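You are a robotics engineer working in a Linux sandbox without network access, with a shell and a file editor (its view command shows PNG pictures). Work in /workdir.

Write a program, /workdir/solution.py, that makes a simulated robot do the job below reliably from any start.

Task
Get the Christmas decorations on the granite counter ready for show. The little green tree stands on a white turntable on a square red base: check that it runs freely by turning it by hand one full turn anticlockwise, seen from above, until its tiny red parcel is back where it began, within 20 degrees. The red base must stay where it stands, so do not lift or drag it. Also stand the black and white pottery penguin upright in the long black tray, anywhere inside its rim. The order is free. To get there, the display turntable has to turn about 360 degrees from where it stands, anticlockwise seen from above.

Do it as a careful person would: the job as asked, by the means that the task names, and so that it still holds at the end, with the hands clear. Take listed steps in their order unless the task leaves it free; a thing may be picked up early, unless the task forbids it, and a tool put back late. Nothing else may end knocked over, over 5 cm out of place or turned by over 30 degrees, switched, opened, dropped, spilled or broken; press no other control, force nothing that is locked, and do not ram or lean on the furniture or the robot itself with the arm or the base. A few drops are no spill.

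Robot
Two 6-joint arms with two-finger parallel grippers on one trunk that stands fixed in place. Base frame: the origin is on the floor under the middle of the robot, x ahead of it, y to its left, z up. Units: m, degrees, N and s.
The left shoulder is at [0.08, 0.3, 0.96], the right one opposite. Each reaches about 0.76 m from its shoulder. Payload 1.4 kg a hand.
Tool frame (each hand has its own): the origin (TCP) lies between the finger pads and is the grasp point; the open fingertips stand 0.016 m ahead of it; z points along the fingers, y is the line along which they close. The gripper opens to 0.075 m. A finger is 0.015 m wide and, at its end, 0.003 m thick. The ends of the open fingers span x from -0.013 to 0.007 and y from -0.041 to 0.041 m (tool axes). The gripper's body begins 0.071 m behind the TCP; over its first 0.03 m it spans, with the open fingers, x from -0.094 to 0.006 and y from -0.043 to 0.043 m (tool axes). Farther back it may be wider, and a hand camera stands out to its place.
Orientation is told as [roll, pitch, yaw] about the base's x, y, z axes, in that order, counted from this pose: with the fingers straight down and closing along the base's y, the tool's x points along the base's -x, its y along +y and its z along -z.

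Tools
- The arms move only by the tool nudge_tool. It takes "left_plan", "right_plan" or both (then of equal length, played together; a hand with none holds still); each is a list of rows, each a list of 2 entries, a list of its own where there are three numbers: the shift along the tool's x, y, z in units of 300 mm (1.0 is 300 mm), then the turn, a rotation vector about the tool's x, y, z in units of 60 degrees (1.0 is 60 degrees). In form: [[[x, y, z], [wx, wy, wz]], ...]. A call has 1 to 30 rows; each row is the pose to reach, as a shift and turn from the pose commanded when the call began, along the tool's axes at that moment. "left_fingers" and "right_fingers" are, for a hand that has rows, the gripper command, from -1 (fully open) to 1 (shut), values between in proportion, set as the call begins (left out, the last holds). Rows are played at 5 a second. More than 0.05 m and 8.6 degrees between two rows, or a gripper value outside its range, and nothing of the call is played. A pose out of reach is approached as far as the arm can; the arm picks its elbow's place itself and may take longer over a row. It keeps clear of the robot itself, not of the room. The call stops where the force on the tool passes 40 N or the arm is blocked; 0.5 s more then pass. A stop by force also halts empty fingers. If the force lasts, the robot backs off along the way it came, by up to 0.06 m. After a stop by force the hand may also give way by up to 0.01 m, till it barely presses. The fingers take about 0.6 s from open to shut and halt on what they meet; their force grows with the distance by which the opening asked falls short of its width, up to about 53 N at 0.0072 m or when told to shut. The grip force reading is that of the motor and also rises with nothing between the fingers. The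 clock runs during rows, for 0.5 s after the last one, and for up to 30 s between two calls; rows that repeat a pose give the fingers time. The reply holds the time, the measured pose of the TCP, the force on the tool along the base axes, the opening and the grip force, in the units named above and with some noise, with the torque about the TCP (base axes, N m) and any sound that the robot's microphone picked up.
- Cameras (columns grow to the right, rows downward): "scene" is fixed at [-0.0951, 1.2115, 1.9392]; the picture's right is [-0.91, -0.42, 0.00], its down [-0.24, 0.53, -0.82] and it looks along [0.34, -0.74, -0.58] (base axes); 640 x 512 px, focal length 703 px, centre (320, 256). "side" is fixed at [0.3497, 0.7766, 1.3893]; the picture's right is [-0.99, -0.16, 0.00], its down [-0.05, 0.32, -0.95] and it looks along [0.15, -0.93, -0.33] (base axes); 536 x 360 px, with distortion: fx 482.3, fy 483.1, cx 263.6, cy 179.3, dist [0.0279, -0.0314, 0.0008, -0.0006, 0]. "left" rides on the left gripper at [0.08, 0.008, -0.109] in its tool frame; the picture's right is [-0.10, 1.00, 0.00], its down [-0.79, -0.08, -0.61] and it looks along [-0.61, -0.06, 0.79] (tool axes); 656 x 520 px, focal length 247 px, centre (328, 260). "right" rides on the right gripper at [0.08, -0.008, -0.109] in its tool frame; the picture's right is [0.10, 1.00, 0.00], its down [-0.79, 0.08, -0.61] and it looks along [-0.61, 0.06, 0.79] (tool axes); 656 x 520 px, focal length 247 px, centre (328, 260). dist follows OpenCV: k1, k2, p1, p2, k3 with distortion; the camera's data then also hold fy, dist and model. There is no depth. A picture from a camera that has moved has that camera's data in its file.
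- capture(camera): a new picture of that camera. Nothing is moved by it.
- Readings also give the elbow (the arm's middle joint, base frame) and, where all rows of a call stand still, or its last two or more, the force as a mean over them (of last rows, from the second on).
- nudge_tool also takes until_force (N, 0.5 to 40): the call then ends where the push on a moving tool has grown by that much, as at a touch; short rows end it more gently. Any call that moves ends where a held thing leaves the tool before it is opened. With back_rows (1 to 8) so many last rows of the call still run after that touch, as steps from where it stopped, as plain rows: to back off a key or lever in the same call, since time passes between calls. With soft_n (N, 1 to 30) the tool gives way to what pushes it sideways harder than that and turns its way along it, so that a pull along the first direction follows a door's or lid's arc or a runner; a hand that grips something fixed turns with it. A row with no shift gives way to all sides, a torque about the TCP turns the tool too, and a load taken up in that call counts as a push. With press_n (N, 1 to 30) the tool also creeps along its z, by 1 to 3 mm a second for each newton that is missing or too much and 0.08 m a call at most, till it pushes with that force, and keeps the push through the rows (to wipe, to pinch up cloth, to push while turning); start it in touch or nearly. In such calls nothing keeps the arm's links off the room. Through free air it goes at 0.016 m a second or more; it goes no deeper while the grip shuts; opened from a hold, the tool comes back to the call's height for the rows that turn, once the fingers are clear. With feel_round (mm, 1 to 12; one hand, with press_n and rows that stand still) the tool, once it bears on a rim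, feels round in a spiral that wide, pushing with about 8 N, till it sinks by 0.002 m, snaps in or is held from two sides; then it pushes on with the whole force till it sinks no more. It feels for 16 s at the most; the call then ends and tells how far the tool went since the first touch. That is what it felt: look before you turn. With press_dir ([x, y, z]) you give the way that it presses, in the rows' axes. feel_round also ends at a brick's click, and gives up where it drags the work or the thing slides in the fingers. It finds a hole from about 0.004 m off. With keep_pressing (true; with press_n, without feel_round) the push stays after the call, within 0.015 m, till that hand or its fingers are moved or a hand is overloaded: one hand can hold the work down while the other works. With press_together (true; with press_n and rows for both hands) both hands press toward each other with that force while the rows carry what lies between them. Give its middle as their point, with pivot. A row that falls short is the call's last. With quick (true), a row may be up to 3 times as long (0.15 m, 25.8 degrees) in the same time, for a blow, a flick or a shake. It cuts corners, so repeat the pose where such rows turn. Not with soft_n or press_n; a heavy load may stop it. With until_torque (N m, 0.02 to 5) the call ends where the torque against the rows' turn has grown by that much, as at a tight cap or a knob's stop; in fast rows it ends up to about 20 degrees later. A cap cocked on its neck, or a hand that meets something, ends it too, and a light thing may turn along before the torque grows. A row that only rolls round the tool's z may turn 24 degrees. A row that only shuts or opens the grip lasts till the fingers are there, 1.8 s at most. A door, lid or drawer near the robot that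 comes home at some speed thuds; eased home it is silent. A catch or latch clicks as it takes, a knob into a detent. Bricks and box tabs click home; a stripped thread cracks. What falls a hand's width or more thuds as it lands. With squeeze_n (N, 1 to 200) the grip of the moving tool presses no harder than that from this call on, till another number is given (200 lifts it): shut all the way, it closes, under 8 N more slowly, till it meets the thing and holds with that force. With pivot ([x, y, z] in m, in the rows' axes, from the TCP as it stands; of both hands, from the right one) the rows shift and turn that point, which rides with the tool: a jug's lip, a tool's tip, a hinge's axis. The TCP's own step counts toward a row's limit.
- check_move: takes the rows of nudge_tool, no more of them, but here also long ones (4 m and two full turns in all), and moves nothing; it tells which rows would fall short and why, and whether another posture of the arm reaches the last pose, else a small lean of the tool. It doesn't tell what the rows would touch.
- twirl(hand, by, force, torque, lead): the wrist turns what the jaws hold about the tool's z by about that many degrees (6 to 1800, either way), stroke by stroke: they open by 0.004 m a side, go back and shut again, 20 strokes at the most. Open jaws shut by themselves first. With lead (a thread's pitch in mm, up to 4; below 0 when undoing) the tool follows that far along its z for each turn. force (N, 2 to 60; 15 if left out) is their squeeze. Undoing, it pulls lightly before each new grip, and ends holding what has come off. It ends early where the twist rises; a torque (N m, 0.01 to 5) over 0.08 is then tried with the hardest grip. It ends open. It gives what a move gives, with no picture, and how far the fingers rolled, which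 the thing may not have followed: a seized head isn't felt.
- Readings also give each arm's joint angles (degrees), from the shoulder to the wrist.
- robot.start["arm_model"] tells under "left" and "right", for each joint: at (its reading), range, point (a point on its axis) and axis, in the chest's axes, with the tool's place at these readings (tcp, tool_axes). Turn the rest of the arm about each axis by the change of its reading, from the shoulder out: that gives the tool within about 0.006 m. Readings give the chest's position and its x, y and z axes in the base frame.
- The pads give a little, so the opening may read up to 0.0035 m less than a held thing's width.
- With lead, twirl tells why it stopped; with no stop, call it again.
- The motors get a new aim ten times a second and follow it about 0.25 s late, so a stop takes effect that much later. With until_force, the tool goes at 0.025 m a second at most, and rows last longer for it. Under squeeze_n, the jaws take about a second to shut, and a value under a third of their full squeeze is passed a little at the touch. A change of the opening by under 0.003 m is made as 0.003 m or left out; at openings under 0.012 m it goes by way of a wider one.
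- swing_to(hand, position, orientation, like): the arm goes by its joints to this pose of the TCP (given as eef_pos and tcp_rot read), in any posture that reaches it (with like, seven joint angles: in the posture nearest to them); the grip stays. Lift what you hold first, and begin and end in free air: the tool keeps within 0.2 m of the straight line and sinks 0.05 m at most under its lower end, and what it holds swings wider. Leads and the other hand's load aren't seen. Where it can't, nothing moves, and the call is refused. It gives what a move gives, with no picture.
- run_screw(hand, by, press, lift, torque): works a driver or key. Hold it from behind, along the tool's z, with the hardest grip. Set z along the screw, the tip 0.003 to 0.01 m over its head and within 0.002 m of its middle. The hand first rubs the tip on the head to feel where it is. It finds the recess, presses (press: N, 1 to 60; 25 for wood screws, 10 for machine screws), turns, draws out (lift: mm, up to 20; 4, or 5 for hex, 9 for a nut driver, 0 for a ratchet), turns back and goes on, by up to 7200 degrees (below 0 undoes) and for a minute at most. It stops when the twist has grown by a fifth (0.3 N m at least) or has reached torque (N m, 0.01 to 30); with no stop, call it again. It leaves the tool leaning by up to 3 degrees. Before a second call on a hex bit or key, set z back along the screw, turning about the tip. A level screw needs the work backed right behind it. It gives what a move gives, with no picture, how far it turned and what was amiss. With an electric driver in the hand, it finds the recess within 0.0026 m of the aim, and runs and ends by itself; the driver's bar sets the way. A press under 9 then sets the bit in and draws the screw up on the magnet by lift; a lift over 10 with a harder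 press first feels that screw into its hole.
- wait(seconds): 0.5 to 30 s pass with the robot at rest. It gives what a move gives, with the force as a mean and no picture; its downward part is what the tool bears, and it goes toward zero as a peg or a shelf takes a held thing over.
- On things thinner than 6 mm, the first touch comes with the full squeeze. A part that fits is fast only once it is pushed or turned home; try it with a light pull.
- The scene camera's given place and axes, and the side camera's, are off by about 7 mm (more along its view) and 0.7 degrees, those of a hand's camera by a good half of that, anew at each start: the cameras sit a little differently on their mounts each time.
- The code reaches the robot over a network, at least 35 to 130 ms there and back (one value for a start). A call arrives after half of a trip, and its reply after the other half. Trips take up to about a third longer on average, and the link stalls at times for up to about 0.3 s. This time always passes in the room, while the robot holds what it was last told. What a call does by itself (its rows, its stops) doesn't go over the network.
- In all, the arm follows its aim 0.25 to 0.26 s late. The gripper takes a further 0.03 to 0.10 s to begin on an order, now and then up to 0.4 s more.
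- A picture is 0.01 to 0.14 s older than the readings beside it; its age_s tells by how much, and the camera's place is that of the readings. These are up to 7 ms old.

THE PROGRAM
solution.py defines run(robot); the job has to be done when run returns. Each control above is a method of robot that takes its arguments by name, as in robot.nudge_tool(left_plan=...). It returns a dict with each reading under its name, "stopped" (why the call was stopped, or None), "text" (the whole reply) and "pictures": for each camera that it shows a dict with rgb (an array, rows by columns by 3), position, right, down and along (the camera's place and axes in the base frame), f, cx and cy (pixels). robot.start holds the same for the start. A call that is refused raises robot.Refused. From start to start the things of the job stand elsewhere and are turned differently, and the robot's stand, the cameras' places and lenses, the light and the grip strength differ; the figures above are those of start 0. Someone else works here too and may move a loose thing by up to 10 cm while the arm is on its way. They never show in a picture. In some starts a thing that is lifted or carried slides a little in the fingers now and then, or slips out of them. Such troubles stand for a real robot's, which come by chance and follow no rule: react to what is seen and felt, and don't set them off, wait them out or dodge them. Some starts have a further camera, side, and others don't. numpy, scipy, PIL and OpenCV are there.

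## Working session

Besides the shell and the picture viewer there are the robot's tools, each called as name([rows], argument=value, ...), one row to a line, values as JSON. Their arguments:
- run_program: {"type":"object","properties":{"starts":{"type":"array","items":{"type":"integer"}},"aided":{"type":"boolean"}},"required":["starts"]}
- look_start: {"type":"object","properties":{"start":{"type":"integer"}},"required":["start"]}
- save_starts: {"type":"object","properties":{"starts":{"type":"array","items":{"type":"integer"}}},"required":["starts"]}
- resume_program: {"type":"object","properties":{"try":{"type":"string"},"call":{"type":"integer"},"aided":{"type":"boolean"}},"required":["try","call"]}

Start 0 reads:
t: 0.0
left_eef_pos: [0.3064, 0.2984, 0.8854]
left_tcp_rot: [-0.3, -0.3, -0.5]
left_wrist_force: [0.2, 0.3, 0.4]
left_torque: [-0.04, 0.02, -0.02]
left_width: 0.0749
left_grasp_force: 0.1
left_joint angles: [0.2, 7.8, 0.0, 118.3, 53.7, 89.7, -0.3]
left_elbow: [0.1161, 0.3002, 1.2221]
right_eef_pos: [0.3065, -0.3005, 0.8847]
right_tcp_rot: [0.3, -0.3, 0.1]
right_wrist_force: [-0.5, 0.2, 0.1]
right_torque: [0.0, -0.03, 0.01]
right_width: 0.0749
right_grasp_force: 0.0
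right_joint angles: [-0.2, 7.9, 0.0, 118.4, 53.5, 89.7, -0.3]
right_elbow: [0.116, -0.2999, 1.222]
chest position: [0.0001, -0.0001, 0.9601]
chest axes: [[1.0, 0.0, 0.0], [0.0, 1.0, 0.0], [0.0, 0.0, 1.0]]
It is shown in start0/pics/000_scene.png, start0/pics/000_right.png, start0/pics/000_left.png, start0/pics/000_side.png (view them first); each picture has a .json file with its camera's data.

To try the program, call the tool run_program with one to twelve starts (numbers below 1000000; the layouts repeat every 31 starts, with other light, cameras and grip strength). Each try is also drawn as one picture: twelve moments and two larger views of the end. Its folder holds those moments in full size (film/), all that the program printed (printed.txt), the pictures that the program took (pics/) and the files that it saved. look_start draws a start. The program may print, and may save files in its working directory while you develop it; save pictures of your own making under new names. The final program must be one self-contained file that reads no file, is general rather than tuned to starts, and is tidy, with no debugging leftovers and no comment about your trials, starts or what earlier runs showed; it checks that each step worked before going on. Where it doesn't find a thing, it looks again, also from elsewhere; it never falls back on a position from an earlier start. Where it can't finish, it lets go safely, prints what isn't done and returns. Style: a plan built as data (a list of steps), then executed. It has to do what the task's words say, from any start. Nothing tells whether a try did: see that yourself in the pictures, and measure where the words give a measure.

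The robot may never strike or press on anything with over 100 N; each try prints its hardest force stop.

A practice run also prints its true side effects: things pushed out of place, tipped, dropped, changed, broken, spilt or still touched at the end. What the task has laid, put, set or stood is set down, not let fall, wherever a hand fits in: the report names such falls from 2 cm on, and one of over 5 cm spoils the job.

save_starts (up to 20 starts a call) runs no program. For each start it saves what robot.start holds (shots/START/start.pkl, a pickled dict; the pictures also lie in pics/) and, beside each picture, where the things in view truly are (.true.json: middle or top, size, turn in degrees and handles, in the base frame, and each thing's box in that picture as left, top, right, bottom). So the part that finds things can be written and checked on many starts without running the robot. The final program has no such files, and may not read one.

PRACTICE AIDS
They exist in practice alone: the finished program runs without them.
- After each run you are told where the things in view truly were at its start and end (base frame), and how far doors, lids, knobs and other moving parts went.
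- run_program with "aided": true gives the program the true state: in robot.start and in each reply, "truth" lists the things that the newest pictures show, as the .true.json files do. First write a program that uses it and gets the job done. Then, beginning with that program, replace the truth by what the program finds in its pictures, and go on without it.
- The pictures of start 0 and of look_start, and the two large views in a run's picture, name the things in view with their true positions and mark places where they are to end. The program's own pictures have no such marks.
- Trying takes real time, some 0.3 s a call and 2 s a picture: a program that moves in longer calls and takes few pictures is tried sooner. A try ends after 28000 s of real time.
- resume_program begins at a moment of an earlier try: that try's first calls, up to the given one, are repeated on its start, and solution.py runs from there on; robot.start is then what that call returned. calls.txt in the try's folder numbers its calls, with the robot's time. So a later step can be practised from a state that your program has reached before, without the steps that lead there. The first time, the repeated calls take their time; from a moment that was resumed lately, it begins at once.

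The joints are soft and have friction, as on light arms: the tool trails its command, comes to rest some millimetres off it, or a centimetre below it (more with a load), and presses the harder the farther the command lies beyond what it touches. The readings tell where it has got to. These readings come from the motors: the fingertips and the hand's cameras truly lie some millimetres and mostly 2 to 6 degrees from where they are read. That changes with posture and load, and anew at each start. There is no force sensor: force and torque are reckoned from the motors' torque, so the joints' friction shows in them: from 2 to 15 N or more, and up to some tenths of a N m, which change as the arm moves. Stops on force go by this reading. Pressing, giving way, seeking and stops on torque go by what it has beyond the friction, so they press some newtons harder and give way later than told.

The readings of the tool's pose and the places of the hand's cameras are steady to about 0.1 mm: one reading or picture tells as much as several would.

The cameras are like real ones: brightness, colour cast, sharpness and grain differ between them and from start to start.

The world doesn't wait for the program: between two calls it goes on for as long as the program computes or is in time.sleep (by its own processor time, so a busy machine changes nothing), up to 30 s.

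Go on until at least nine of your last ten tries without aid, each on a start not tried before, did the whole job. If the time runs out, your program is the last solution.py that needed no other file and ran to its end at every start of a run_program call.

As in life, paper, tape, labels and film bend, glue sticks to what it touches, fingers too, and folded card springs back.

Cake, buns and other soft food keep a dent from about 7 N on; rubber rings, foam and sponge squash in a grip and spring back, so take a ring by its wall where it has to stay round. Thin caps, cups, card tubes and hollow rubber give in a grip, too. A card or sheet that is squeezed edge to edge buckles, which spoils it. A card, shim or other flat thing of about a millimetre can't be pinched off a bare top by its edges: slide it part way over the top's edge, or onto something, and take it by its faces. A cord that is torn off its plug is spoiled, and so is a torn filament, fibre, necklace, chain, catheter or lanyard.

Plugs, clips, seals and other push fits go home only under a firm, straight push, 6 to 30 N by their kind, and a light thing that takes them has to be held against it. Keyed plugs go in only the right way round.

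```bash
cd /workdir; ls -laR . | head -60; cat start0/pics/*.json; nproc; python3 -c "import cv2, scipy, numpy; print(cv2.__version__, scipy.__version__, numpy.__version__)"; python3 --version; pip list 2>/dev/null
```

```text
.:
total 16
drwxr-xr-x  4 agent agent 4096 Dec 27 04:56 .
drwxr-xr-x 22 root  root  4096 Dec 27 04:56 ..
drwxr-xr-x  2 agent agent 4096 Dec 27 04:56 pics
drwxr-xr-x  3 agent agent 4096 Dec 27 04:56 start0

./pics:
total 8
drwxr-xr-x 2 agent agent 4096 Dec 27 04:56 .
drwxr-xr-x 4 agent agent 4096 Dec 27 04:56 ..

./start0:
total 12
drwxr-xr-x 3 agent agent 4096 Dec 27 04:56 .
drwxr-xr-x 4 agent agent 4096 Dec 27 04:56 ..
drwxr-xr-x 2 agent agent 4096 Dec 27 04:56 pics

./start0/pics:
total 1680
drwxr-xr-x 2 agent agent   4096 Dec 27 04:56 .
drwxr-xr-x 3 agent agent   4096 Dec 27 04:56 ..
-rw-r--r-- 1 agent agent    198 Jan  1  1970 000_left.json
-rw-r--r-- 1 agent agent 452747 Jan  1  1970 000_left.png
-rw-r--r-- 1 agent agent    198 Jan  1  1970 000_right.json
-rw-r--r-- 1 agent agent 403203 Jan  1  1970 000_right.png
-rw-r--r-- 1 agent agent    200 Jan  1  1970 000_scene.json
-rw-r--r-- 1 agent agent 517623 Jan  1  1970 000_scene.png
-rw-r--r-- 1 agent agent    278 Jan  1  1970 000_side.json
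-rw-r--r-- 1 agent agent 315228 Jan  1  1970 000_side.png
{"position": [0.2257, 0.3069, 0.9952], "right": [0.1061, 0.9943, -0.0034], "down": [0.7835, -0.0815, 0.616], "along": [0.6123, -0.068, -0.7877], "f": 247.2, "cx": 328.0, "cy": 260.0, "age_s": 0.041}{"position": [0.2248, -0.3093, 0.9932], "right": [-0.0998, 0.995, 0.0065], "down": [0.7842, 0.0747, 0.6161], "along": [0.6124, 0.0666, -0.7877], "f": 247.2, "cx": 328.0, "cy": 260.0, "age_s": 0.038}{"position": [-0.0951, 1.2115, 1.9392], "right": [-0.9097, -0.4152, 0.0], "down": [-0.2404, 0.5267, -0.8154], "along": [0.3385, -0.7418, -0.5789], "f": 703.4, "cx": 320.0, "cy": 256.0, "age_s": 0.046}{"position": [0.3497, 0.7766, 1.3893], "right": [-0.9876, -0.1569, 0.0], "down": [-0.0511, 0.3217, -0.9454], "along": [0.1483, -0.9337, -0.3258], "f": 482.3, "cx": 263.6, "cy": 179.3, "fy": 483.1, "dist": [0.0279, -0.0314, 0.0008, -0.0006, 0], "model": "radial", "age_s": 0.047}2
4.12.0 1.16.1 2.3.5
Python 3.13.15
```

View /workdir/start0/pics/000_scene.png

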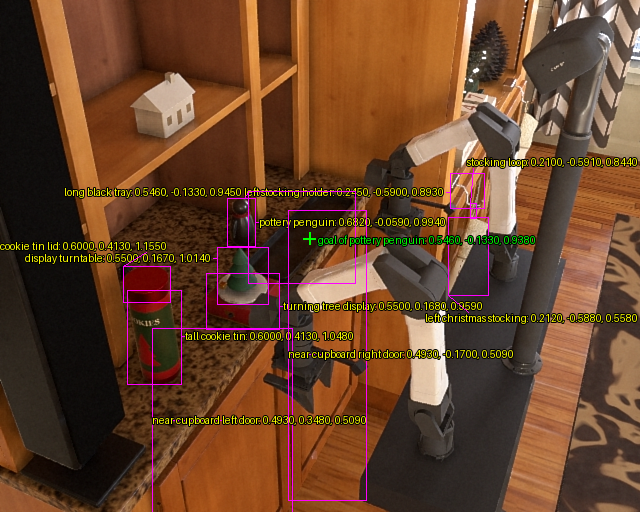

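View /workdir/start0/pics/000_right.png

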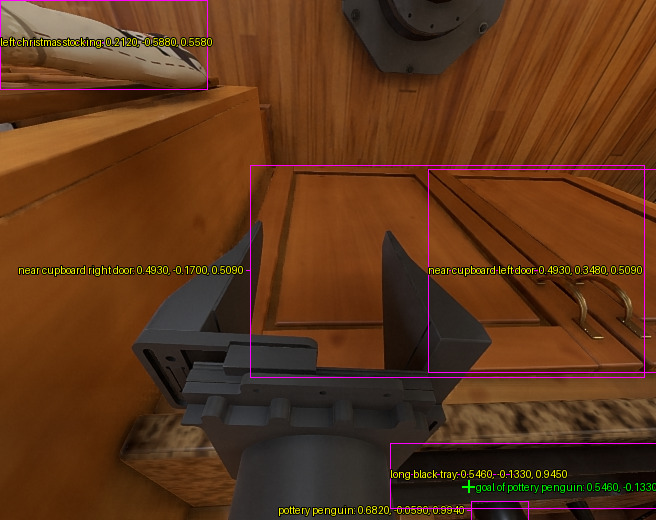

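View /workdir/start0/pics/000_left.png

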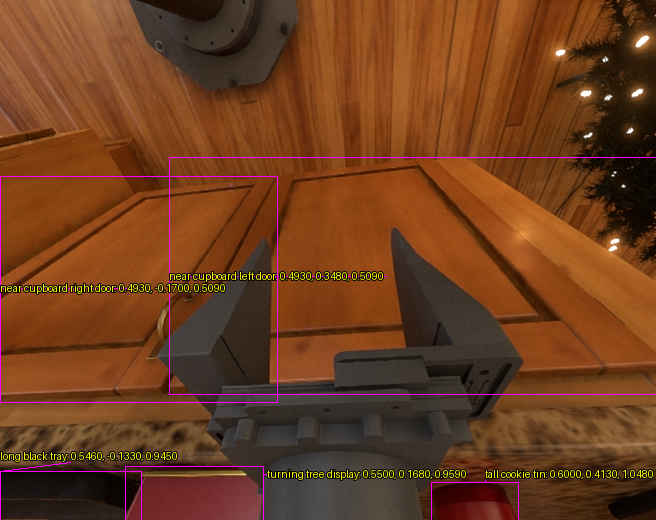

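View /workdir/start0/pics/000_side.png

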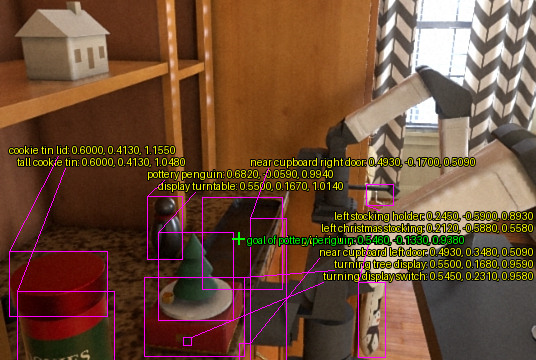

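save_starts(starts=[0,1,2,3,4,5,6,7,8,9,10,11,12,13,14,15,16,17,18,19])

```text
shots/0: start.pkl, pics/000_scene.true.json, pics/000_right.true.json, pics/000_left.true.json, pics/000_side.true.json
shots/1: start.pkl, pics/000_scene.true.json, pics/000_right.true.json, pics/000_left.true.json, pics/000_side.true.json
shots/2: start.pkl, pics/000_scene.true.json, pics/000_right.true.json, pics/000_left.true.json, pics/000_side.true.json
shots/3: start.pkl, pics/000_scene.true.json, pics/000_right.true.json, pics/000_left.true.json, pics/000_side.true.json
shots/4: start.pkl, pics/000_scene.true.json, pics/000_right.true.json, pics/000_left.true.json, pics/000_side.true.json
shots/5: start.pkl, pics/000_scene.true.json, pics/000_right.true.json, pics/000_left.true.json, pics/000_side.true.json
shots/6: start.pkl, pics/000_scene.true.json, pics/000_right.true.json, pics/000_left.true.json, pics/000_side.true.json
shots/7: start.pkl, pics/000_scene.true.json, pics/000_right.true.json, pics/000_left.true.json, pics/000_side.true.json
shots/8: start.pkl, pics/000_scene.true.json, pics/000_right.true.json, pics/000_left.true.json, pics/000_side.true.json
shots/9: start.pkl, pics/000_scene.true.json, pics/000_right.true.json, pics/000_left.true.json, pics/000_side.true.json
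shots/10: start.pkl, pics/000_scene.true.json, pics/000_right.true.json, pics/000_left.true.json, pics/000_side.true.json
shots/11: start.pkl, pics/000_scene.true.json, pics/000_right.true.json, pics/000_left.true.json, pics/000_side.true.json
shots/12: start.pkl, pics/000_scene.true.json, pics/000_right.true.json, pics/000_left.true.json, pics/000_side.true.json
shots/13: start.pkl, pics/000_scene.true.json, pics/000_right.true.json, pics/000_left.true.json, pics/000_side.true.json
shots/14: start.pkl, pics/000_scene.true.json, pics/000_right.true.json, pics/000_left.true.json, pics/000_side.true.json
shots/15: start.pkl, pics/000_scene.true.json, pics/000_right.true.json, pics/000_left.true.json, pics/000_side.true.json
shots/16: start.pkl, pics/000_scene.true.json, pics/000_right.true.json, pics/000_left.true.json, pics/000_side.true.json
shots/17: start.pkl, pics/000_scene.true.json, pics/000_right.true.json, pics/000_left.true.json, pics/000_side.true.json
shots/18: start.pkl, pics/000_scene.true.json, pics/000_right.true.json, pics/000_left.true.json, pics/000_side.true.json
shots/19: start.pkl, pics/000_scene.true.json, pics/000_right.true.json, pics/000_left.true.json, pics/000_side.true.json
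```

```bash
cd /workdir; ls shots/0 shots/0/pics; cat shots/0/pics/000_scene.true.json; echo; cat shots/0/pics/000_side.true.json; python3 -c "
import pickle
d=pickle.load(open('shots/0/start.pkl','rb'))
for k,v in d.items():
    if k=='pictures':
        for c,p in v.items(): print(c,{a:(b if a!='rgb' else b.shape) for a,b in p.items()})
    else: print(k,repr(v))
"
```

```text
shots/0:
pics
start.pkl

shots/0/pics:
000_left.json
000_left.png
000_left.true.json
000_right.json
000_right.png
000_right.true.json
000_scene.json
000_scene.png
000_scene.true.json
000_side.json
000_side.png
000_side.true.json
{"time_s": 0.0, "things": [{"name": "display turntable", "centre": [0.55, 0.167, 1.014], "moves": "turns", "axis": [0.0, 0.0, 1.0], "pivot": [0.55, 0.168, 0.933], "now": 0.0, "shut_open": [0.0, 360.0], "box": [217, 247, 268, 304]}, {"name": "pottery penguin", "centre": [0.682, -0.059, 0.994], "size": [0.082, 0.067, 0.121], "yaw": 82.0, "tilt": 0, "foot_top_z": [0.934, 1.055], "box": [227, 198, 255, 246]}, {"name": "black tray", "top": [0.546, -0.133, 0.938], "size": [0.386, 0.106], "yaw": 88.0}, {"name": "turning display switch", "centre": [0.545, 0.231, 0.958], "handles": [[0.545, 0.233, 0.958]], "moves": "slides", "axis": [1.0, 0.0, 0.0], "now": 0.0, "shut_open": [0.0, 0.01]}, {"name": "turning tree display", "centre": [0.55, 0.168, 0.959], "size": [0.12, 0.12, 0.05], "yaw": -90.0, "tilt": 0, "foot_top_z": [0.934, 0.984], "box": [206, 273, 279, 329]}, {"name": "left stocking holder", "centre": [0.245, -0.59, 0.893], "size": [0.08, 0.125, 0.078], "yaw": -90.0, "tilt": 0, "foot_top_z": [0.854, 0.932], "box": [450, 173, 484, 208]}, {"name": "long black tray", "centre": [0.546, -0.133, 0.945], "size": [0.4, 0.12, 0.022], "yaw": 88.0, "tilt": 0, "foot_top_z": [0.934, 0.956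], "box": [248, 191, 355, 283]}, {"name": "stocking loop", "centre": [0.21, -0.591, 0.844], "size": [0.046, 0.004, 0.046], "yaw": -91.0, "tilt": 6, "foot_top_z": [0.819, 0.869], "box": [470, 203, 476, 218]}, {"name": "tall cookie tin", "centre": [0.6, 0.413, 1.048], "size": [0.076, 0.076, 0.228], "yaw": -90.0, "tilt": 0, "foot_top_z": [0.934, 1.162], "box": [127, 290, 181, 384]}, {"name": "cookie tin lid", "centre": [0.6, 0.413, 1.155], "size": [0.084, 0.082, 0.02], "yaw": -90.0, "tilt": 0, "foot_top_z": [1.145, 1.165], "box": [123, 266, 170, 302]}, {"name": "near cupboard left door", "centre": [0.493, 0.348, 0.509], "handles": [[0.453, 0.121, 0.765]], "moves": "turns", "axis": [0.0, 0.0, -1.0], "pivot": [0.482, 0.605, 0.15], "now": 0.0, "shut_open": [0.0, 88.0], "box": [152, 328, 292, 512]}, {"name": "left christmas stocking", "centre": [0.212, -0.588, 0.558], "corners": [[0.251, -0.489, 0.485], [0.236, -0.496, 0.485], [0.159, -0.688, 0.745], [0.183, -0.697, 0.745]], "top_z": 0.821, "own_corners": [[0.249, -0.492, 0.457], [0.196, -0.63, 0.342], [0.167, -0.702, 0.735], [0.212, -0.588, 0.821]], "lies_open": 0.2, "box": [448, 217, 488, 295]}, {"name": "near cupboard right door", "centre": [0.493, -0.17, 0.509], "handles": [[0.453, 0.055, 0.765]], "moves": "turns", "axis": [0.0, 0.0, 1.0], "pivot": [0.482, -0.425, 0.15], "now": 0.0, "shut_open": [0.0, 88.0], "box": [288, 210, 366, 500]}]}
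{"time_s": 0.0, "things": [{"name": "display turntable", "centre": [0.55, 0.167, 1.014], "moves": "turns", "axis": [0.0, 0.0, 1.0], "pivot": [0.55, 0.168, 0.933], "now": 0.0, "shut_open": [0.0, 360.0], "box": [158, 232, 233, 320]}, {"name": "pottery penguin", "centre": [0.682, -0.059, 0.994], "size": [0.082, 0.067, 0.121], "yaw": 82.0, "tilt": 0, "foot_top_z": [0.934, 1.055], "box": [147, 196, 182, 259]}, {"name": "black tray", "top": [0.546, -0.133, 0.938], "size": [0.386, 0.106], "yaw": 88.0}, {"name": "turning display switch", "centre": [0.545, 0.231, 0.958], "handles": [[0.545, 0.233, 0.958]], "moves": "slides", "axis": [1.0, 0.0, 0.0], "now": 0.0, "shut_open": [0.0, 0.01], "box": [183, 337, 191, 345]}, {"name": "turning tree display", "centre": [0.55, 0.168, 0.959], "size": [0.12, 0.12, 0.05], "yaw": -90.0, "tilt": 0, "foot_top_z": [0.934, 0.984], "box": [144, 277, 244, 356]}, {"name": "left stocking holder", "centre": [0.245, -0.59, 0.893], "size": [0.08, 0.125, 0.078], "yaw": -90.0, "tilt": 0, "foot_top_z": [0.854, 0.932], "box": [366, 184, 393, 205]}, {"name": "long black tray", "centre": [0.546, -0.133, 0.945], "size": [0.4, 0.12, 0.022], "yaw": 88.0, "tilt": 0, "foot_top_z": [0.934, 0.956], "box": [202, 197, 282, 289]}, {"name": "stocking loop", "centre": [0.21, -0.591, 0.844], "size": [0.046, 0.004, 0.046], "yaw": -91.0, "tilt": 6, "foot_top_z": [0.819, 0.869]}, {"name": "tall cookie tin", "centre": [0.6, 0.413, 1.048], "size": [0.076, 0.076, 0.228], "yaw": -90.0, "tilt": 0, "foot_top_z": [0.934, 1.162], "box": [17, 291, 114, 364]}, {"name": "cookie tin lid", "centre": [0.6, 0.413, 1.155], "size": [0.084, 0.082, 0.02], "yaw": -90.0, "tilt": 0, "foot_top_z": [1.145, 1.165], "box": [9, 251, 107, 316]}, {"name": "near cupboard left door", "centre": [0.493, 0.348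, 0.509], "handles": [[0.453, 0.121, 0.765]], "moves": "turns", "axis": [0.0, 0.0, -1.0], "pivot": [0.482, 0.605, 0.15], "now": 0.0, "shut_open": [0.0, 88.0], "box": [239, 343, 250, 363]}, {"name": "left christmas stocking", "centre": [0.212, -0.588, 0.558], "corners": [[0.251, -0.489, 0.485], [0.236, -0.496, 0.485], [0.159, -0.688, 0.745], [0.183, -0.697, 0.745]], "top_z": 0.821, "own_corners": [[0.249, -0.492, 0.457], [0.196, -0.63, 0.342], [0.167, -0.702, 0.735], [0.212, -0.588, 0.821]], "lies_open": 0.2, "box": [358, 282, 385, 357]}, {"name": "near cupboard right door", "centre": [0.493, -0.17, 0.509], "handles": [[0.453, 0.055, 0.765]], "moves": "turns", "axis": [0.0, 0.0, 1.0], "pivot": [0.482, -0.425, 0.15], "now": 0.0, "shut_open": [0.0, 88.0], "box": [250, 218, 286, 363]}]}stopped None
text 't: 0.0\nleft_eef_pos: [0.3064, 0.2984, 0.8854]\nleft_tcp_rot: [-0.3, -0.3, -0.5]\nleft_wrist_force: [0.2, 0.3, 0.4]\nleft_torque: [-0.04, 0.02, -0.02]\nleft_width: 0.0749\nleft_grasp_force: 0.1\nleft_joint angles: [0.2, 7.8, 0.0, 118.3, 53.7, 89.7, -0.3]\nleft_elbow: [0.1161, 0.3002, 1.2221]\nright_eef_pos: [0.3065, -0.3005, 0.8847]\nright_tcp_rot: [0.3, -0.3, 0.1]\nright_wrist_force: [-0.5, 0.2, 0.1]\nright_torque: [0.0, -0.03, 0.01]\nright_width: 0.0749\nright_grasp_force: 0.0\nright_joint angles: [-0.2, 7.9, 0.0, 118.4, 53.5, 89.7, -0.3]\nright_elbow: [0.116, -0.2999, 1.222]\nchest position: [0.0001, -0.0001, 0.9601]\nchest axes: [[1.0, 0.0, 0.0], [0.0, 1.0, 0.0], [0.0, 0.0, 1.0]]'
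t 0.0
left_eef_pos [0.3064, 0.2984, 0.8854]
left_tcp_rot [-0.3, -0.3, -0.5]
left_wrist_force [0.2, 0.3, 0.4]
left_torque [-0.04, 0.02, -0.02]
left_width 0.0749
left_grasp_force 0.1
left_joint angles [0.2, 7.8, 0.0, 118.3, 53.7, 89.7, -0.3]
left_elbow [0.1161, 0.3002, 1.2221]
right_eef_pos [0.3065, -0.3005, 0.8847]
right_tcp_rot [0.3, -0.3, 0.1]
right_wrist_force [-0.5, 0.2, 0.1]
right_torque [0.0, -0.03, 0.01]
right_width 0.0749
right_grasp_force 0.0
right_joint angles [-0.2, 7.9, 0.0, 118.4, 53.5, 89.7, -0.3]
right_elbow [0.116, -0.2999, 1.222]
chest position [0.0001, -0.0001, 0.9601]
chest axes [[1.0, 0.0, 0.0], [0.0, 1.0, 0.0], [0.0, 0.0, 1.0]]
scene {'position': array([-0.0951,  1.2115,  1.9392]), 'right': array([-0.9097, -0.4152,  0.    ]), 'down': array([-0.2404,  0.5267, -0.8154]), 'along': array([ 0.3385, -0.7418, -0.5789]), 'f': 703.4, 'cx': 320.0, 'cy': 256.0, 'age_s': 0.046, 'rgb': (512, 640, 3)}
right {'position': array([ 0.2248, -0.3093,  0.9932]), 'right': array([-0.0998,  0.995 ,  0.0065]), 'down': array([0.7842, 0.0747, 0.6161]), 'along': array([ 0.6124,  0.0666, -0.7877]), 'f': 247.2, 'cx': 328.0, 'cy': 260.0, 'age_s': 0.038, 'rgb': (520, 656, 3)}
left {'position': array([0.2257, 0.3069, 0.9952]), 'right': array([ 0.1061,  0.9943, -0.0034]), 'down': array([ 0.7835, -0.0815,  0.616 ]), 'along': array([ 0.6123, -0.068 , -0.7877]), 'f': 247.2, 'cx': 328.0, 'cy': 260.0, 'age_s': 0.041, 'rgb': (520, 656, 3)}
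side {'position': array([0.3497, 0.7766, 1.3893]), 'right': array([-0.9876, -0.1569,  0.    ]), 'down': array([-0.0511,  0.3217, -0.9454]), 'along': array([ 0.1483, -0.9337, -0.3258]), 'f': 482.3, 'cx': 263.6, 'cy': 179.3, 'fy': 483.1, 'dist': array([ 0.0279, -0.0314,  0.0008, -0.0006,  0.    ]), 'model': 'radial', 'age_s': 0.047, 'rgb': (360, 536, 3)}
arm_model {'left': {'at': [0.21, 7.79, 0.0, 118.28, 53.66, 89.7, -0.28], 'range': [[-148.0, 173.0], [-88.0, 118.0], [0.0, 0.0], [2.0, 175.0], [-88.0, 88.0], [2.0, 178.0], [-118.0, 118.0]], 'point': [[0.06, 0.3, -0.0409], [0.08, 0.2999, 0.0], [0.08, 0.2999, 0.0], [0.1158, 0.2998, 0.2616], [0.3491, 0.2989, 0.1658], [0.389, 0.2988, 0.092], [0.3497, 0.2987, 0.0565]], 'axis': [[0.0, 0.0, -1.0], [0.0038, 1.0, 0.0], [0.0, 0.0, 0.0], [0.0038, 1.0, 0.0], [0.0038, 1.0, 0.0], [1.0, -0.0038, 0.0046], [-0.0046, 0.0053, 1.0]], 'slides': [False, False, False, False, False, False, False], 'tcp': [0.3063, 0.2984, -0.0747], 'tool_axes': [[-1.0, 0.0086, -0.0046], [0.0086, 1.0, -0.0053], [0.0046, -0.0053, -1.0]]}, 'right': {'at': [-0.23, 7.87, 0.0, 118.35, 53.51, 89.69, -0.34], 'range': [[-148.0, 173.0], [-88.0, 118.0], [0.0, 0.0], [2.0, 175.0], [-88.0, 88.0], [2.0, 178.0], [-118.0, 118.0]], 'point': [[0.06, -0.3, -0.0409], [0.08, -0.3001, 0.0], [0.08, -0.3001, 0.0], [0.1162, -0.3002, 0.2615], [0.3493, -0.3011, 0.1651], [0.3891, -0.3013, 0.0913], [0.3498, -0.301, 0.0558]], 'axis': [[0.0, 0.0, 1.0], [0.0039, 1.0, 0.0], [0.0, 0.0, 0.0], [0.0039, 1.0, 0.0], [0.0039, 1.0, 0.0], [-1.0, 0.0039, -0.0046], [0.0046, 0.0054, -1.0]], 'slides': [False, False, False, False, False, False, False], 'tcp': [0.3064, -0.3003, -0.0754], 'tool_axes': [[-1.0, -0.002, -0.0046], [-0.002, 1.0, 0.0054], [0.0046, 0.0054, -1.0]]}}
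```

View /workdir/shots/0/pics/000_scene.png

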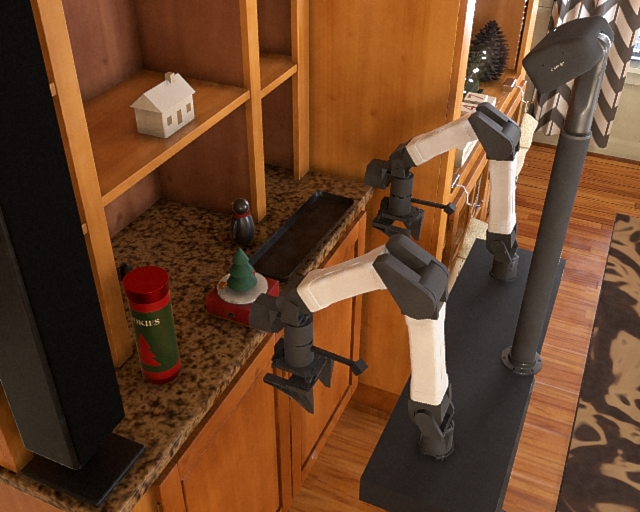

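```bash
cd /workdir; cat > summ.py <<'E'
import json,glob,pickle,sys,os
import numpy as np
for s in sorted(int(x) for x in os.listdir('shots')):
    T={}
    for f in glob.glob(f'shots/{s}/pics/*.true.json'):
        for t in json.load(open(f))['things']: T[t['name']]=t
    d=pickle.load(open(f'shots/{s}/start.pkl','rb'))
    def g(n):
        t=T.get(n)
        if not t: return None
        return (t['centre'],t.get('yaw'))
    print(s,list(d['pictures']),'disp',g('turning tree display'),'peng',g('pottery penguin'),T['pottery penguin']['size'],'tray',g('long black tray'),'tin',g('tall cookie tin'), 'door',T.get('near cupboard left door',{}).get('pivot'),T.get('near cupboard right door',{}).get('pivot'))
    print('    ',[n for n in T if n not in('turning tree display','pottery penguin','long black tray','tall cookie tin','black tray','display turntable','cookie tin lid','near cupboard left door','near cupboard right door')], T['display turntable']['centre'],T['display turntable']['now'],T['turning tree display']['size'],T['long black tray']['size'], d['pictures']['scene']['position'],d['pictures']['scene']['f'],d['chest position'],d['left_eef_pos'],d['pictures']['left']['f'],d['pictures']['left']['rgb'].shape)
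E
python3 summ.py
python3 -c "
from PIL import Image
import os
for cam in ['scene']:
  for k in range(2):
    W=Image.new('RGB',(640*3,512*3))
    for i in range(9):
        s=1+k*9+i
        W.paste(Image.open(f'shots/{s}/pics/000_{cam}.png'),((i%3)*640,(i//3)*512))
    W.save(f'/tmp/m_{cam}{k}.png')
"
```

```text
0 ['scene', 'right', 'left', 'side'] disp ([0.55, 0.168, 0.959], -90.0) peng ([0.682, -0.059, 0.994], 82.0) [0.082, 0.067, 0.121] tray ([0.546, -0.133, 0.945], 88.0) tin ([0.6, 0.413, 1.048], -90.0) door [0.482, 0.605, 0.15] [0.482, -0.425, 0.15]
     ['turning display switch', 'left stocking holder', 'stocking loop', 'left christmas stocking'] [0.55, 0.167, 1.014] 0.0 [0.12, 0.12, 0.05] [0.4, 0.12, 0.022] [-0.0951  1.2115  1.9392] 703.4 [0.0001, -0.0001, 0.9601] [0.3064, 0.2984, 0.8854] 247.2 (520, 656, 3)
1 ['scene', 'right', 'left', 'side'] disp ([0.55, 0.27, 0.959], -90.0) peng ([0.648, -0.027, 0.994], -120.0) [0.082, 0.067, 0.121] tray ([0.55, -0.045, 0.945], -90.0) tin ([0.6, 0.515, 1.048], -90.0) door [0.482, 0.705, 0.15] None
     ['left stocking holder', 'left christmas stocking'] [0.55, 0.269, 1.014] 0.0 [0.12, 0.12, 0.05] [0.4, 0.12, 0.022] [ 0.1231 -0.4334  1.6661] 703.4 [0.0001, -0.0, 0.9601] [0.3065, 0.2999, 0.8846] 247.2 (520, 656, 3)
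2 ['scene', 'right', 'left', 'side'] disp ([0.55, 0.203, 0.959], -90.0) peng ([0.675, -0.042, 0.994], -90.0) [0.082, 0.067, 0.121] tray ([0.55, -0.112, 0.945], -90.0) tin ([0.6, 0.448, 1.048], -90.0) door [0.482, 0.655, 0.15] None
     ['left stocking holder', 'left christmas stocking'] [0.55, 0.202, 1.014] 0.0 [0.12, 0.12, 0.05] [0.4, 0.12, 0.022] [-0.3628  1.0144  1.9633] 703.4 [-0.0, -0.0001, 0.96] [0.3083, 0.2983, 0.8852] 247.2 (520, 656, 3)
3 ['scene', 'right', 'left', 'side'] disp ([0.55, 0.302, 0.959], -90.0) peng ([0.669, 0.001, 0.994], -107.0) [0.082, 0.067, 0.121] tray ([0.55, -0.013, 0.945], -90.0) tin ([0.6, 0.547, 1.048], -90.0) door [0.482, 0.655, 0.15] None
     ['turning display switch', 'left christmas stocking'] [0.55, 0.301, 1.014] 0.0 [0.12, 0.12, 0.05] [0.4, 0.12, 0.022] [ 0.2065 -0.1696  1.8638] 495.5 [0.0001, -0.0001, 0.9598] [0.3058, 0.3022, 0.8852] 247.2 (520, 656, 3)
4 ['scene', 'right', 'left', 'side'] disp ([0.55, 0.286, 0.959], -90.0) peng ([0.675, 0.027, 0.994], 74.0) [0.082, 0.067, 0.121] tray ([0.55, -0.029, 0.945], -90.0) tin ([0.6, 0.53, 1.048], -90.0) door [0.482, 0.705, 0.15] None
     ['left stocking holder', 'turning display switch', 'stocking loop', 'left christmas stocking'] [0.55, 0.285, 1.014] 0.0 [0.12, 0.12, 0.05] [0.4, 0.12, 0.022] [-0.1263  0.6745  1.845 ] 703.4 [0.0002, 0.0001, 0.9601] [0.3063, 0.2983, 0.8844] 247.2 (520, 656, 3)
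5 ['scene', 'right', 'left', 'side'] disp ([0.55, 0.258, 0.959], -90.0) peng ([0.683, -0.006, 0.994], -171.0) [0.082, 0.067, 0.121] tray ([0.55, -0.057, 0.945], -90.0) tin ([0.6, 0.503, 1.048], -90.0) door [0.482, 0.705, 0.15] None
     ['left stocking holder', 'turning display switch', 'stocking loop', 'left christmas stocking'] [0.55, 0.257, 1.014] 0.0 [0.12, 0.12, 0.05] [0.4, 0.12, 0.022] [0.3091 0.7855 1.3776] 703.4 [0.0001, 0.0, 0.9597] [0.3054, 0.3022, 0.8849] 247.2 (520, 656, 3)
6 ['scene', 'right', 'left', 'side'] disp ([0.55, 0.268, 0.959], -90.0) peng ([0.678, 0.005, 0.994], -160.0) [0.082, 0.067, 0.121] tray ([0.55, -0.047, 0.945], -90.0) tin ([0.6, 0.512, 1.048], -90.0) door None None
     ['left stocking holder', 'turning display switch', 'stocking loop', 'left christmas stocking'] [0.55, 0.267, 1.014] 0.0 [0.12, 0.12, 0.05] [0.4, 0.12, 0.022] [0.0224 0.4773 1.5956] 521.4 [-0.0, 0.0001, 0.96] [0.3028, 0.2974, 0.8911] 247.2 (520, 656, 3)
7 ['scene', 'right', 'left', 'side'] disp ([0.6, 0.08, 0.959], -90.0) peng ([0.727, -0.164, 0.994], -98.0) [0.082, 0.067, 0.121] tray ([0.6, -0.235, 0.945], -90.0) tin ([0.65, 0.325, 1.048], -90.0) door [0.532, 0.555, 0.15] [0.532, -0.475, 0.15]
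     ['left stocking holder', 'stocking loop', 'large pine cone'] [0.6, 0.079, 1.014] 0.0 [0.12, 0.12, 0.05] [0.4, 0.12, 0.022] [0.1055 0.5403 1.5435] 498.5 [-0.0001, 0.0001, 0.9599] [0.3974, 0.2995, 0.8852] 247.2 (520, 656, 3)
8 ['scene', 'right', 'left', 'side'] disp ([0.55, 0.241, 0.959], -90.0) peng ([0.686, -0.092, 0.994], 51.0) [0.082, 0.067, 0.121] tray ([0.545, -0.044, 0.945], -92.0) tin ([0.6, 0.486, 1.048], -90.0) door [0.482, 0.605, 0.15] [0.482, -0.425, 0.15]
     ['turning display switch', 'left stocking holder', 'stocking loop', 'left christmas stocking'] [0.55, 0.24, 1.014] 0.0 [0.12, 0.12, 0.05] [0.4, 0.12, 0.022] [-0.5783  1.3843  2.2368] 703.4 [0.0002, 0.0001, 0.9601] [0.3063, 0.3019, 0.8856] 247.2 (520, 656, 3)
9 ['scene', 'right', 'left', 'side'] disp ([0.55, 0.153, 0.959], -90.0) peng ([0.686, -0.08, 0.994], -147.0) [0.082, 0.067, 0.121] tray ([0.55, -0.162, 0.945], -90.0) tin ([0.6, 0.398, 1.048], -90.0) door [0.482, 0.505, 0.15] [0.482, -0.525, 0.15]
     ['turning display switch', 'left stocking holder', 'stocking loop'] [0.55, 0.152, 1.014] 0.0 [0.12, 0.12, 0.05] [0.4, 0.12, 0.022] [0.0953 0.4857 1.6537] 499.0 [0.0001, 0.0001, 0.96] [0.3068, 0.2984, 0.885] 247.2 (520, 656, 3)
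10 ['scene', 'right', 'left', 'side'] disp ([0.55, 0.269, 0.959], -90.0) peng ([0.686, -0.007, 0.994], 142.0) [0.082, 0.067, 0.121] tray ([0.545, -0.06, 0.945], -94.0) tin ([0.6, 0.514, 1.048], -90.0) door [0.482, 0.705, 0.15] None
     ['left stocking holder', 'turning display switch', 'left christmas stocking'] [0.55, 0.268, 1.014] 0.0 [0.12, 0.12, 0.05] [0.4, 0.12, 0.022] [0.0594 0.3655 1.6984] 703.4 [0.0001, 0.0002, 0.9598] [0.3067, 0.2994, 0.8847] 247.2 (520, 656, 3)
11 ['scene', 'right', 'left', 'side'] disp ([0.55, 0.07, 0.959], -90.0) peng ([0.673, -0.154, 0.994], -163.0) [0.082, 0.067, 0.121] tray ([0.55, -0.245, 0.945], -90.0) tin ([0.6, 0.315, 1.048], -90.0) door [0.482, 0.505, 0.15] [0.482, -0.525, 0.15]
     ['turning display switch', 'left stocking holder', 'stocking loop'] [0.55, 0.069, 1.014] 0.0 [0.12, 0.12, 0.05] [0.4, 0.12, 0.022] [ 0.1217 -0.4167  1.8246] 633.9 [0.0001, -0.0001, 0.96] [0.3067, 0.3026, 0.8854] 247.2 (520, 656, 3)
12 ['scene', 'right', 'left', 'side'] disp ([0.55, 0.091, 0.959], -90.0) peng ([0.685, -0.123, 0.994], -77.0) [0.082, 0.067, 0.121] tray ([0.55, -0.224, 0.945], -90.0) tin ([0.6, 0.336, 1.048], -90.0) door [0.482, 0.505, 0.15] [0.482, -0.525, 0.15]
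     ['turning display switch', 'left stocking holder', 'stocking loop'] [0.55, 0.09, 1.014] 0.0 [0.12, 0.12, 0.05] [0.4, 0.12, 0.022] [-0.0153  0.9063  2.309 ] 703.4 [-0.0, 0.0002, 0.9599] [0.3061, 0.2976, 0.8844] 247.2 (520, 656, 3)
13 ['scene', 'right', 'left', 'side'] disp ([0.6, 0.29, 0.959], -90.0) peng ([0.721, 0.054, 0.994], -89.0) [0.082, 0.067, 0.121] tray ([0.588, -0.1, 0.945], 89.0) tin ([0.65, 0.535, 1.048], -90.0) door [0.532, 0.655, 0.15] [0.532, -0.375, 0.15]
     ['turning display switch', 'left stocking holder', 'stocking loop', 'left christmas stocking'] [0.6, 0.289, 1.014] 0.0 [0.12, 0.12, 0.05] [0.4, 0.12, 0.022] [-0.3202  1.0646  1.8693] 703.4 [0.0, 0.0002, 0.9599] [0.3968, 0.3008, 0.8847] 247.2 (520, 656, 3)
14 ['scene', 'right', 'left', 'side'] disp ([0.55, 0.328, 0.959], -90.0) peng ([0.686, 0.021, 0.994], 72.0) [0.082, 0.067, 0.121] tray ([0.541, 0.051, 0.945], 94.0) tin ([0.6, 0.573, 1.048], -90.0) door None None
     ['left stocking holder', 'stocking loop', 'turning display switch', 'left christmas stocking'] [0.55, 0.327, 1.014] 0.0 [0.12, 0.12, 0.05] [0.4, 0.12, 0.022] [-0.2319  0.7765  1.6658] 703.4 [0.0, -0.0, 0.96] [0.3026, 0.2988, 0.8917] 247.2 (520, 656, 3)
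15 ['scene', 'right', 'left', 'side'] disp ([0.55, 0.322, 0.959], -90.0) peng ([0.678, -0.039, 0.994], -47.0) [0.082, 0.067, 0.121] tray ([0.55, 0.007, 0.945], -90.0) tin ([0.6, 0.567, 1.048], -90.0) door [0.482, 0.655, 0.15] None
     ['left stocking holder', 'stocking loop', 'turning display switch', 'left christmas stocking'] [0.55, 0.321, 1.014] 0.0 [0.12, 0.12, 0.05] [0.4, 0.12, 0.022] [-0.1271  0.7147  1.8335] 703.4 [0.0, 0.0001, 0.9601] [0.3056, 0.2979, 0.8845] 247.2 (520, 656, 3)
16 ['scene', 'right', 'left', 'side'] disp ([0.55, 0.272, 0.959], -90.0) peng ([0.668, 0.09, 0.994], -9.0) [0.082, 0.067, 0.121] tray ([0.55, -0.043, 0.945], -90.0) tin ([0.6, 0.517, 1.048], -90.0) door [0.482, 0.655, 0.15] None
     ['left stocking holder', 'stocking loop', 'left christmas stocking'] [0.55, 0.271, 1.014] 0.0 [0.12, 0.12, 0.05] [0.4, 0.12, 0.022] [0.2527 0.6471 1.5756] 703.4 [-0.0, 0.0001, 0.96] [0.306, 0.3001, 0.8853] 247.2 (520, 656, 3)
17 ['scene', 'right', 'left', 'side'] disp ([0.55, 0.178, 0.959], -90.0) peng ([0.648, -0.118, 0.994], -120.0) [0.082, 0.067, 0.121] tray ([0.55, -0.137, 0.945], -90.0) tin ([0.6, 0.423, 1.048], -90.0) door [0.482, 0.655, 0.15] None
     ['left stocking holder', 'turning display switch', 'stocking loop', 'left christmas stocking'] [0.55, 0.177, 1.014] 0.0 [0.12, 0.12, 0.05] [0.4, 0.12, 0.022] [0.089  0.5307 1.6067] 495.5 [0.0001, -0.0001, 0.9602] [0.3071, 0.3022, 0.8847] 247.2 (520, 656, 3)
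18 ['scene', 'right', 'left', 'side'] disp ([0.55, 0.277, 0.959], -90.0) peng ([0.68, -0.033, 0.994], 149.0) [0.082, 0.067, 0.121] tray ([0.55, -0.038, 0.945], -90.0) tin ([0.6, 0.522, 1.048], -90.0) door [0.482, 0.655, 0.15] None
     ['left stocking holder', 'turning display switch', 'stocking loop', 'left christmas stocking'] [0.55, 0.276, 1.014] 0.0 [0.12, 0.12, 0.05] [0.4, 0.12, 0.022] [-0.1861  0.7456  1.7212] 703.4 [-0.0002, 0.0, 0.9599] [0.3022, 0.3, 0.8889] 247.2 (520, 656, 3)
19 ['scene', 'right', 'left', 'side'] disp ([0.55, 0.215, 0.959], -90.0) peng ([0.677, -0.034, 0.994], -122.0) [0.082, 0.067, 0.121] tray ([0.55, -0.1, 0.945], -90.0) tin ([0.6, 0.46, 1.048], -90.0) door [0.482, 0.605, 0.15] [0.482, -0.425, 0.15]
     ['turning display switch', 'left stocking holder', 'stocking loop', 'left christmas stocking'] [0.55, 0.214, 1.014] 0.0 [0.12, 0.12, 0.05] [0.4, 0.12, 0.022] [0.0191 0.6963 1.935 ] 703.4 [0.0, -0.0, 0.9601] [0.3024, 0.3006, 0.8903] 247.2 (520, 656, 3)
```

View /tmp/m_scene0.png

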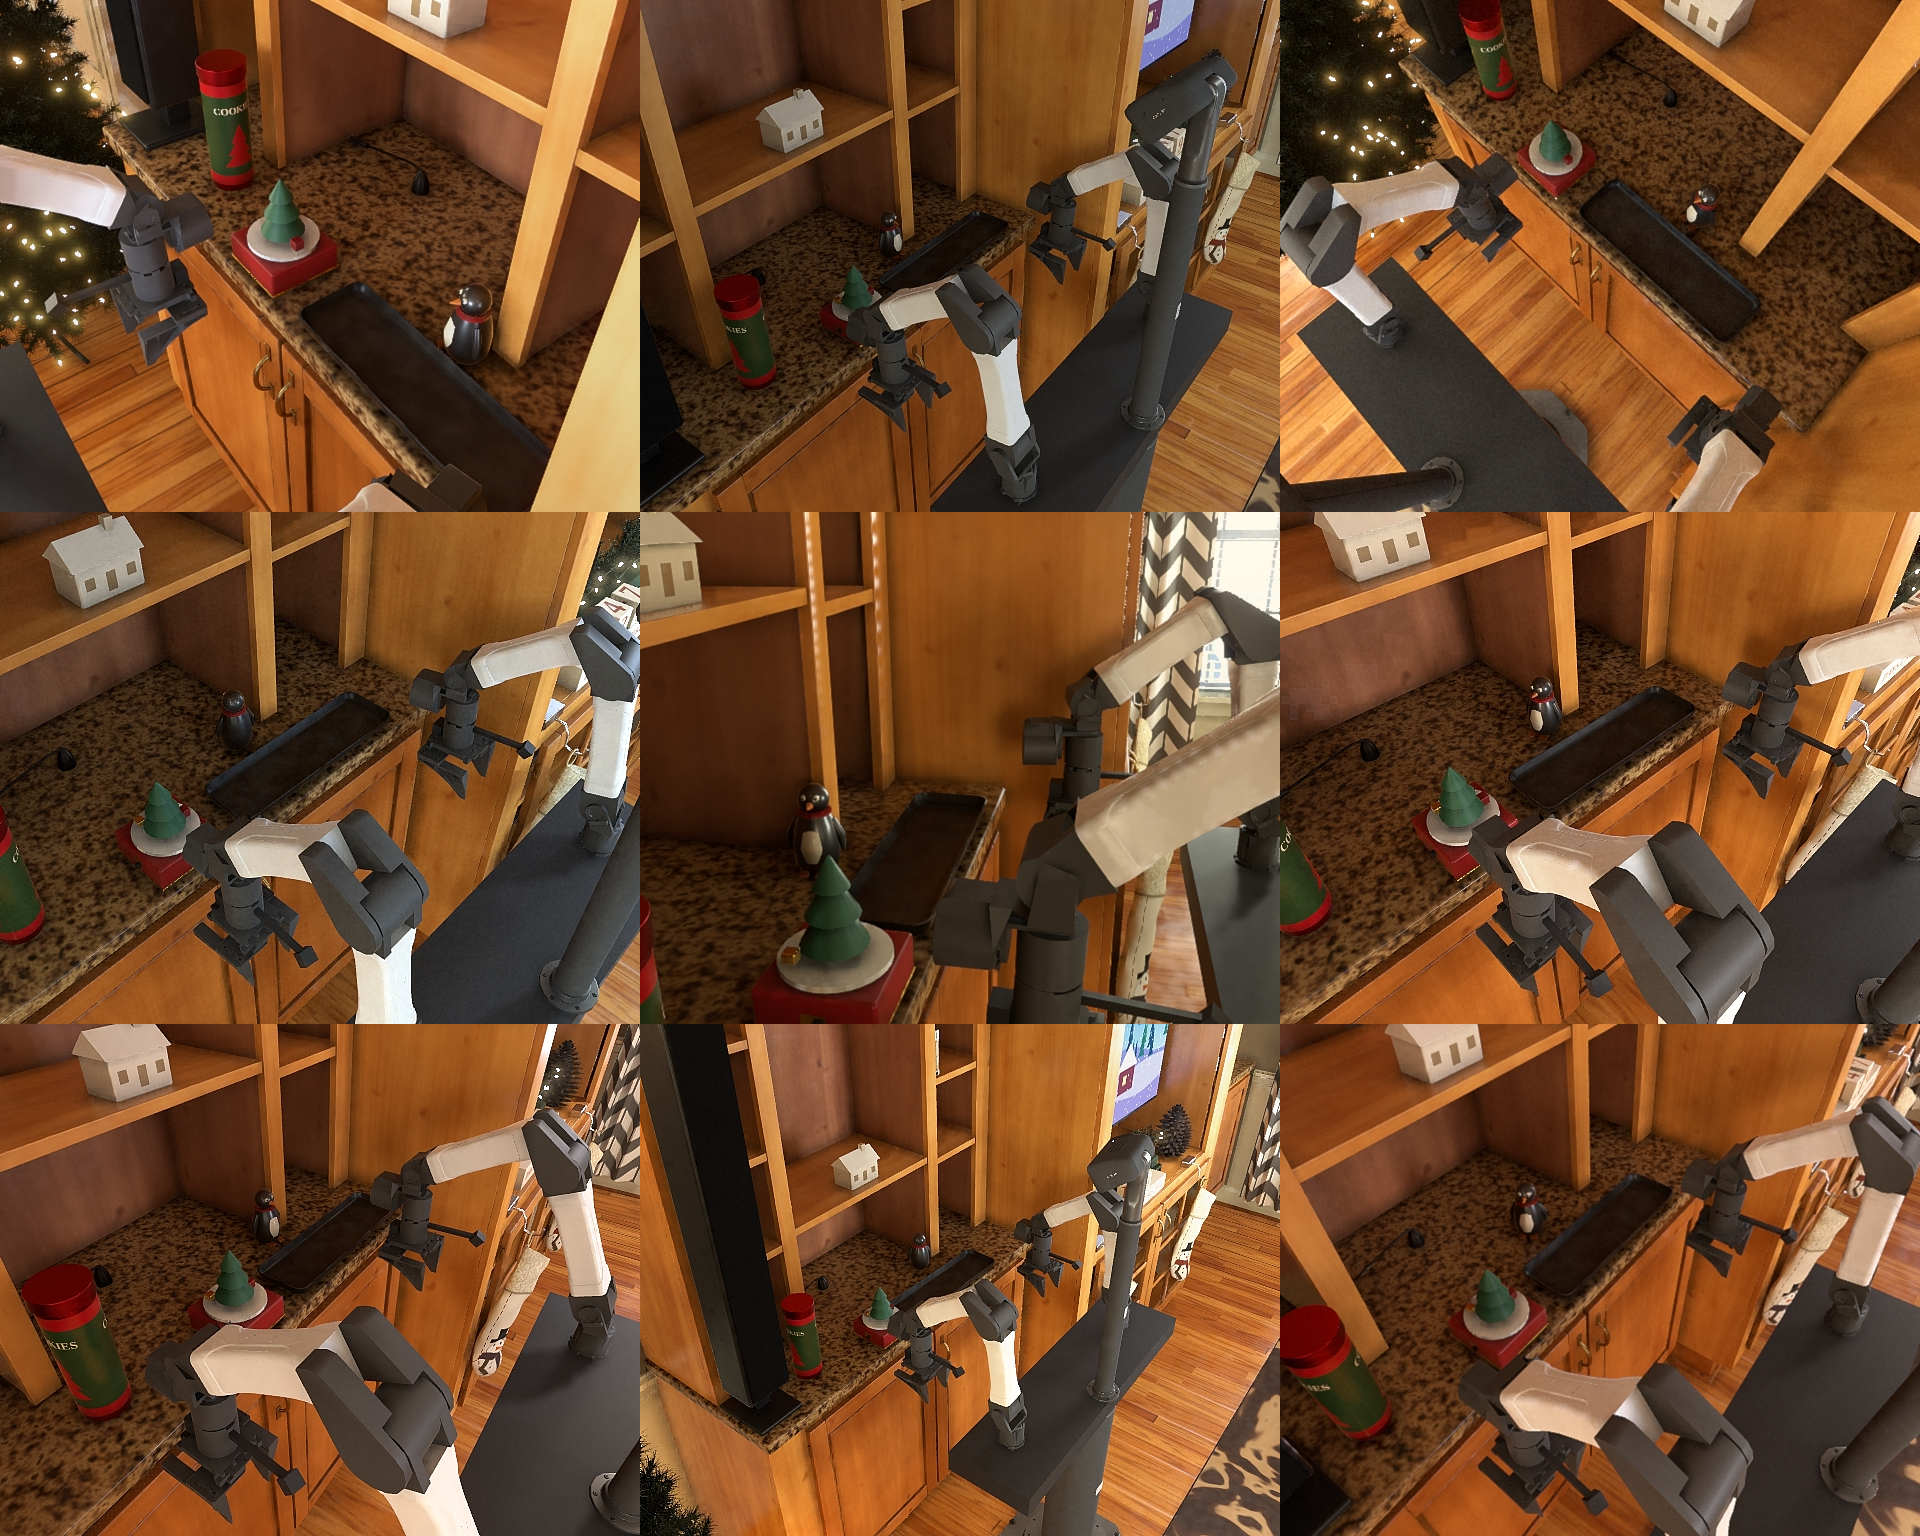

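```bash
cd /workdir; cat > crops.py <<'E'
import json,glob,pickle,sys,os
from PIL import Image
name=sys.argv[1]
items=[]
for s in range(20):
    for cam in('scene','side'):
        f=f'shots/{s}/pics/000_{cam}.true.json'
        if not os.path.exists(f): continue
        for t in json.load(open(f))['things']:
            if t['name']==name and 'box' in t:
                l,tp,r,b=t['box']; items.append((b-tp,s,cam,t['box']))
items.sort(reverse=True)
W=Image.new('RGB',(400*4,400*3))
for i,(h,s,cam,(l,tp,r,b)) in enumerate(items[:12]):
    cx,cy=(l+r)/2,(tp+b)/2+(h*0.15 if 'turn' in name else 0);R=h*(0.85 if 'turn' in name else 0.65)
    W.paste(Image.open(f'shots/{s}/pics/000_{cam}.png').crop((int(cx-R),int(cy-R),int(cx+R),int(cy+R))).resize((400,400),Image.BICUBIC),((i%4)*400,(i//4)*400))
    print(s,cam,h)
W.save(sys.argv[2])
E
python3 crops.py 'display turntable' /tmp/a.png; python3 crops.py 'pottery penguin' /tmp/b.png
```

```text
5 scene 138
16 scene 124
15 side 109
6 side 104
18 side 102
1 side 101
10 scene 100
4 side 100
8 side 96
0 side 88
1 scene 83
14 scene 81
5 scene 95
16 scene 92
1 scene 82
10 scene 76
6 side 73
1 side 66
6 scene 65
4 side 65
18 side 64
15 side 63
14 scene 63
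0 side 63
```

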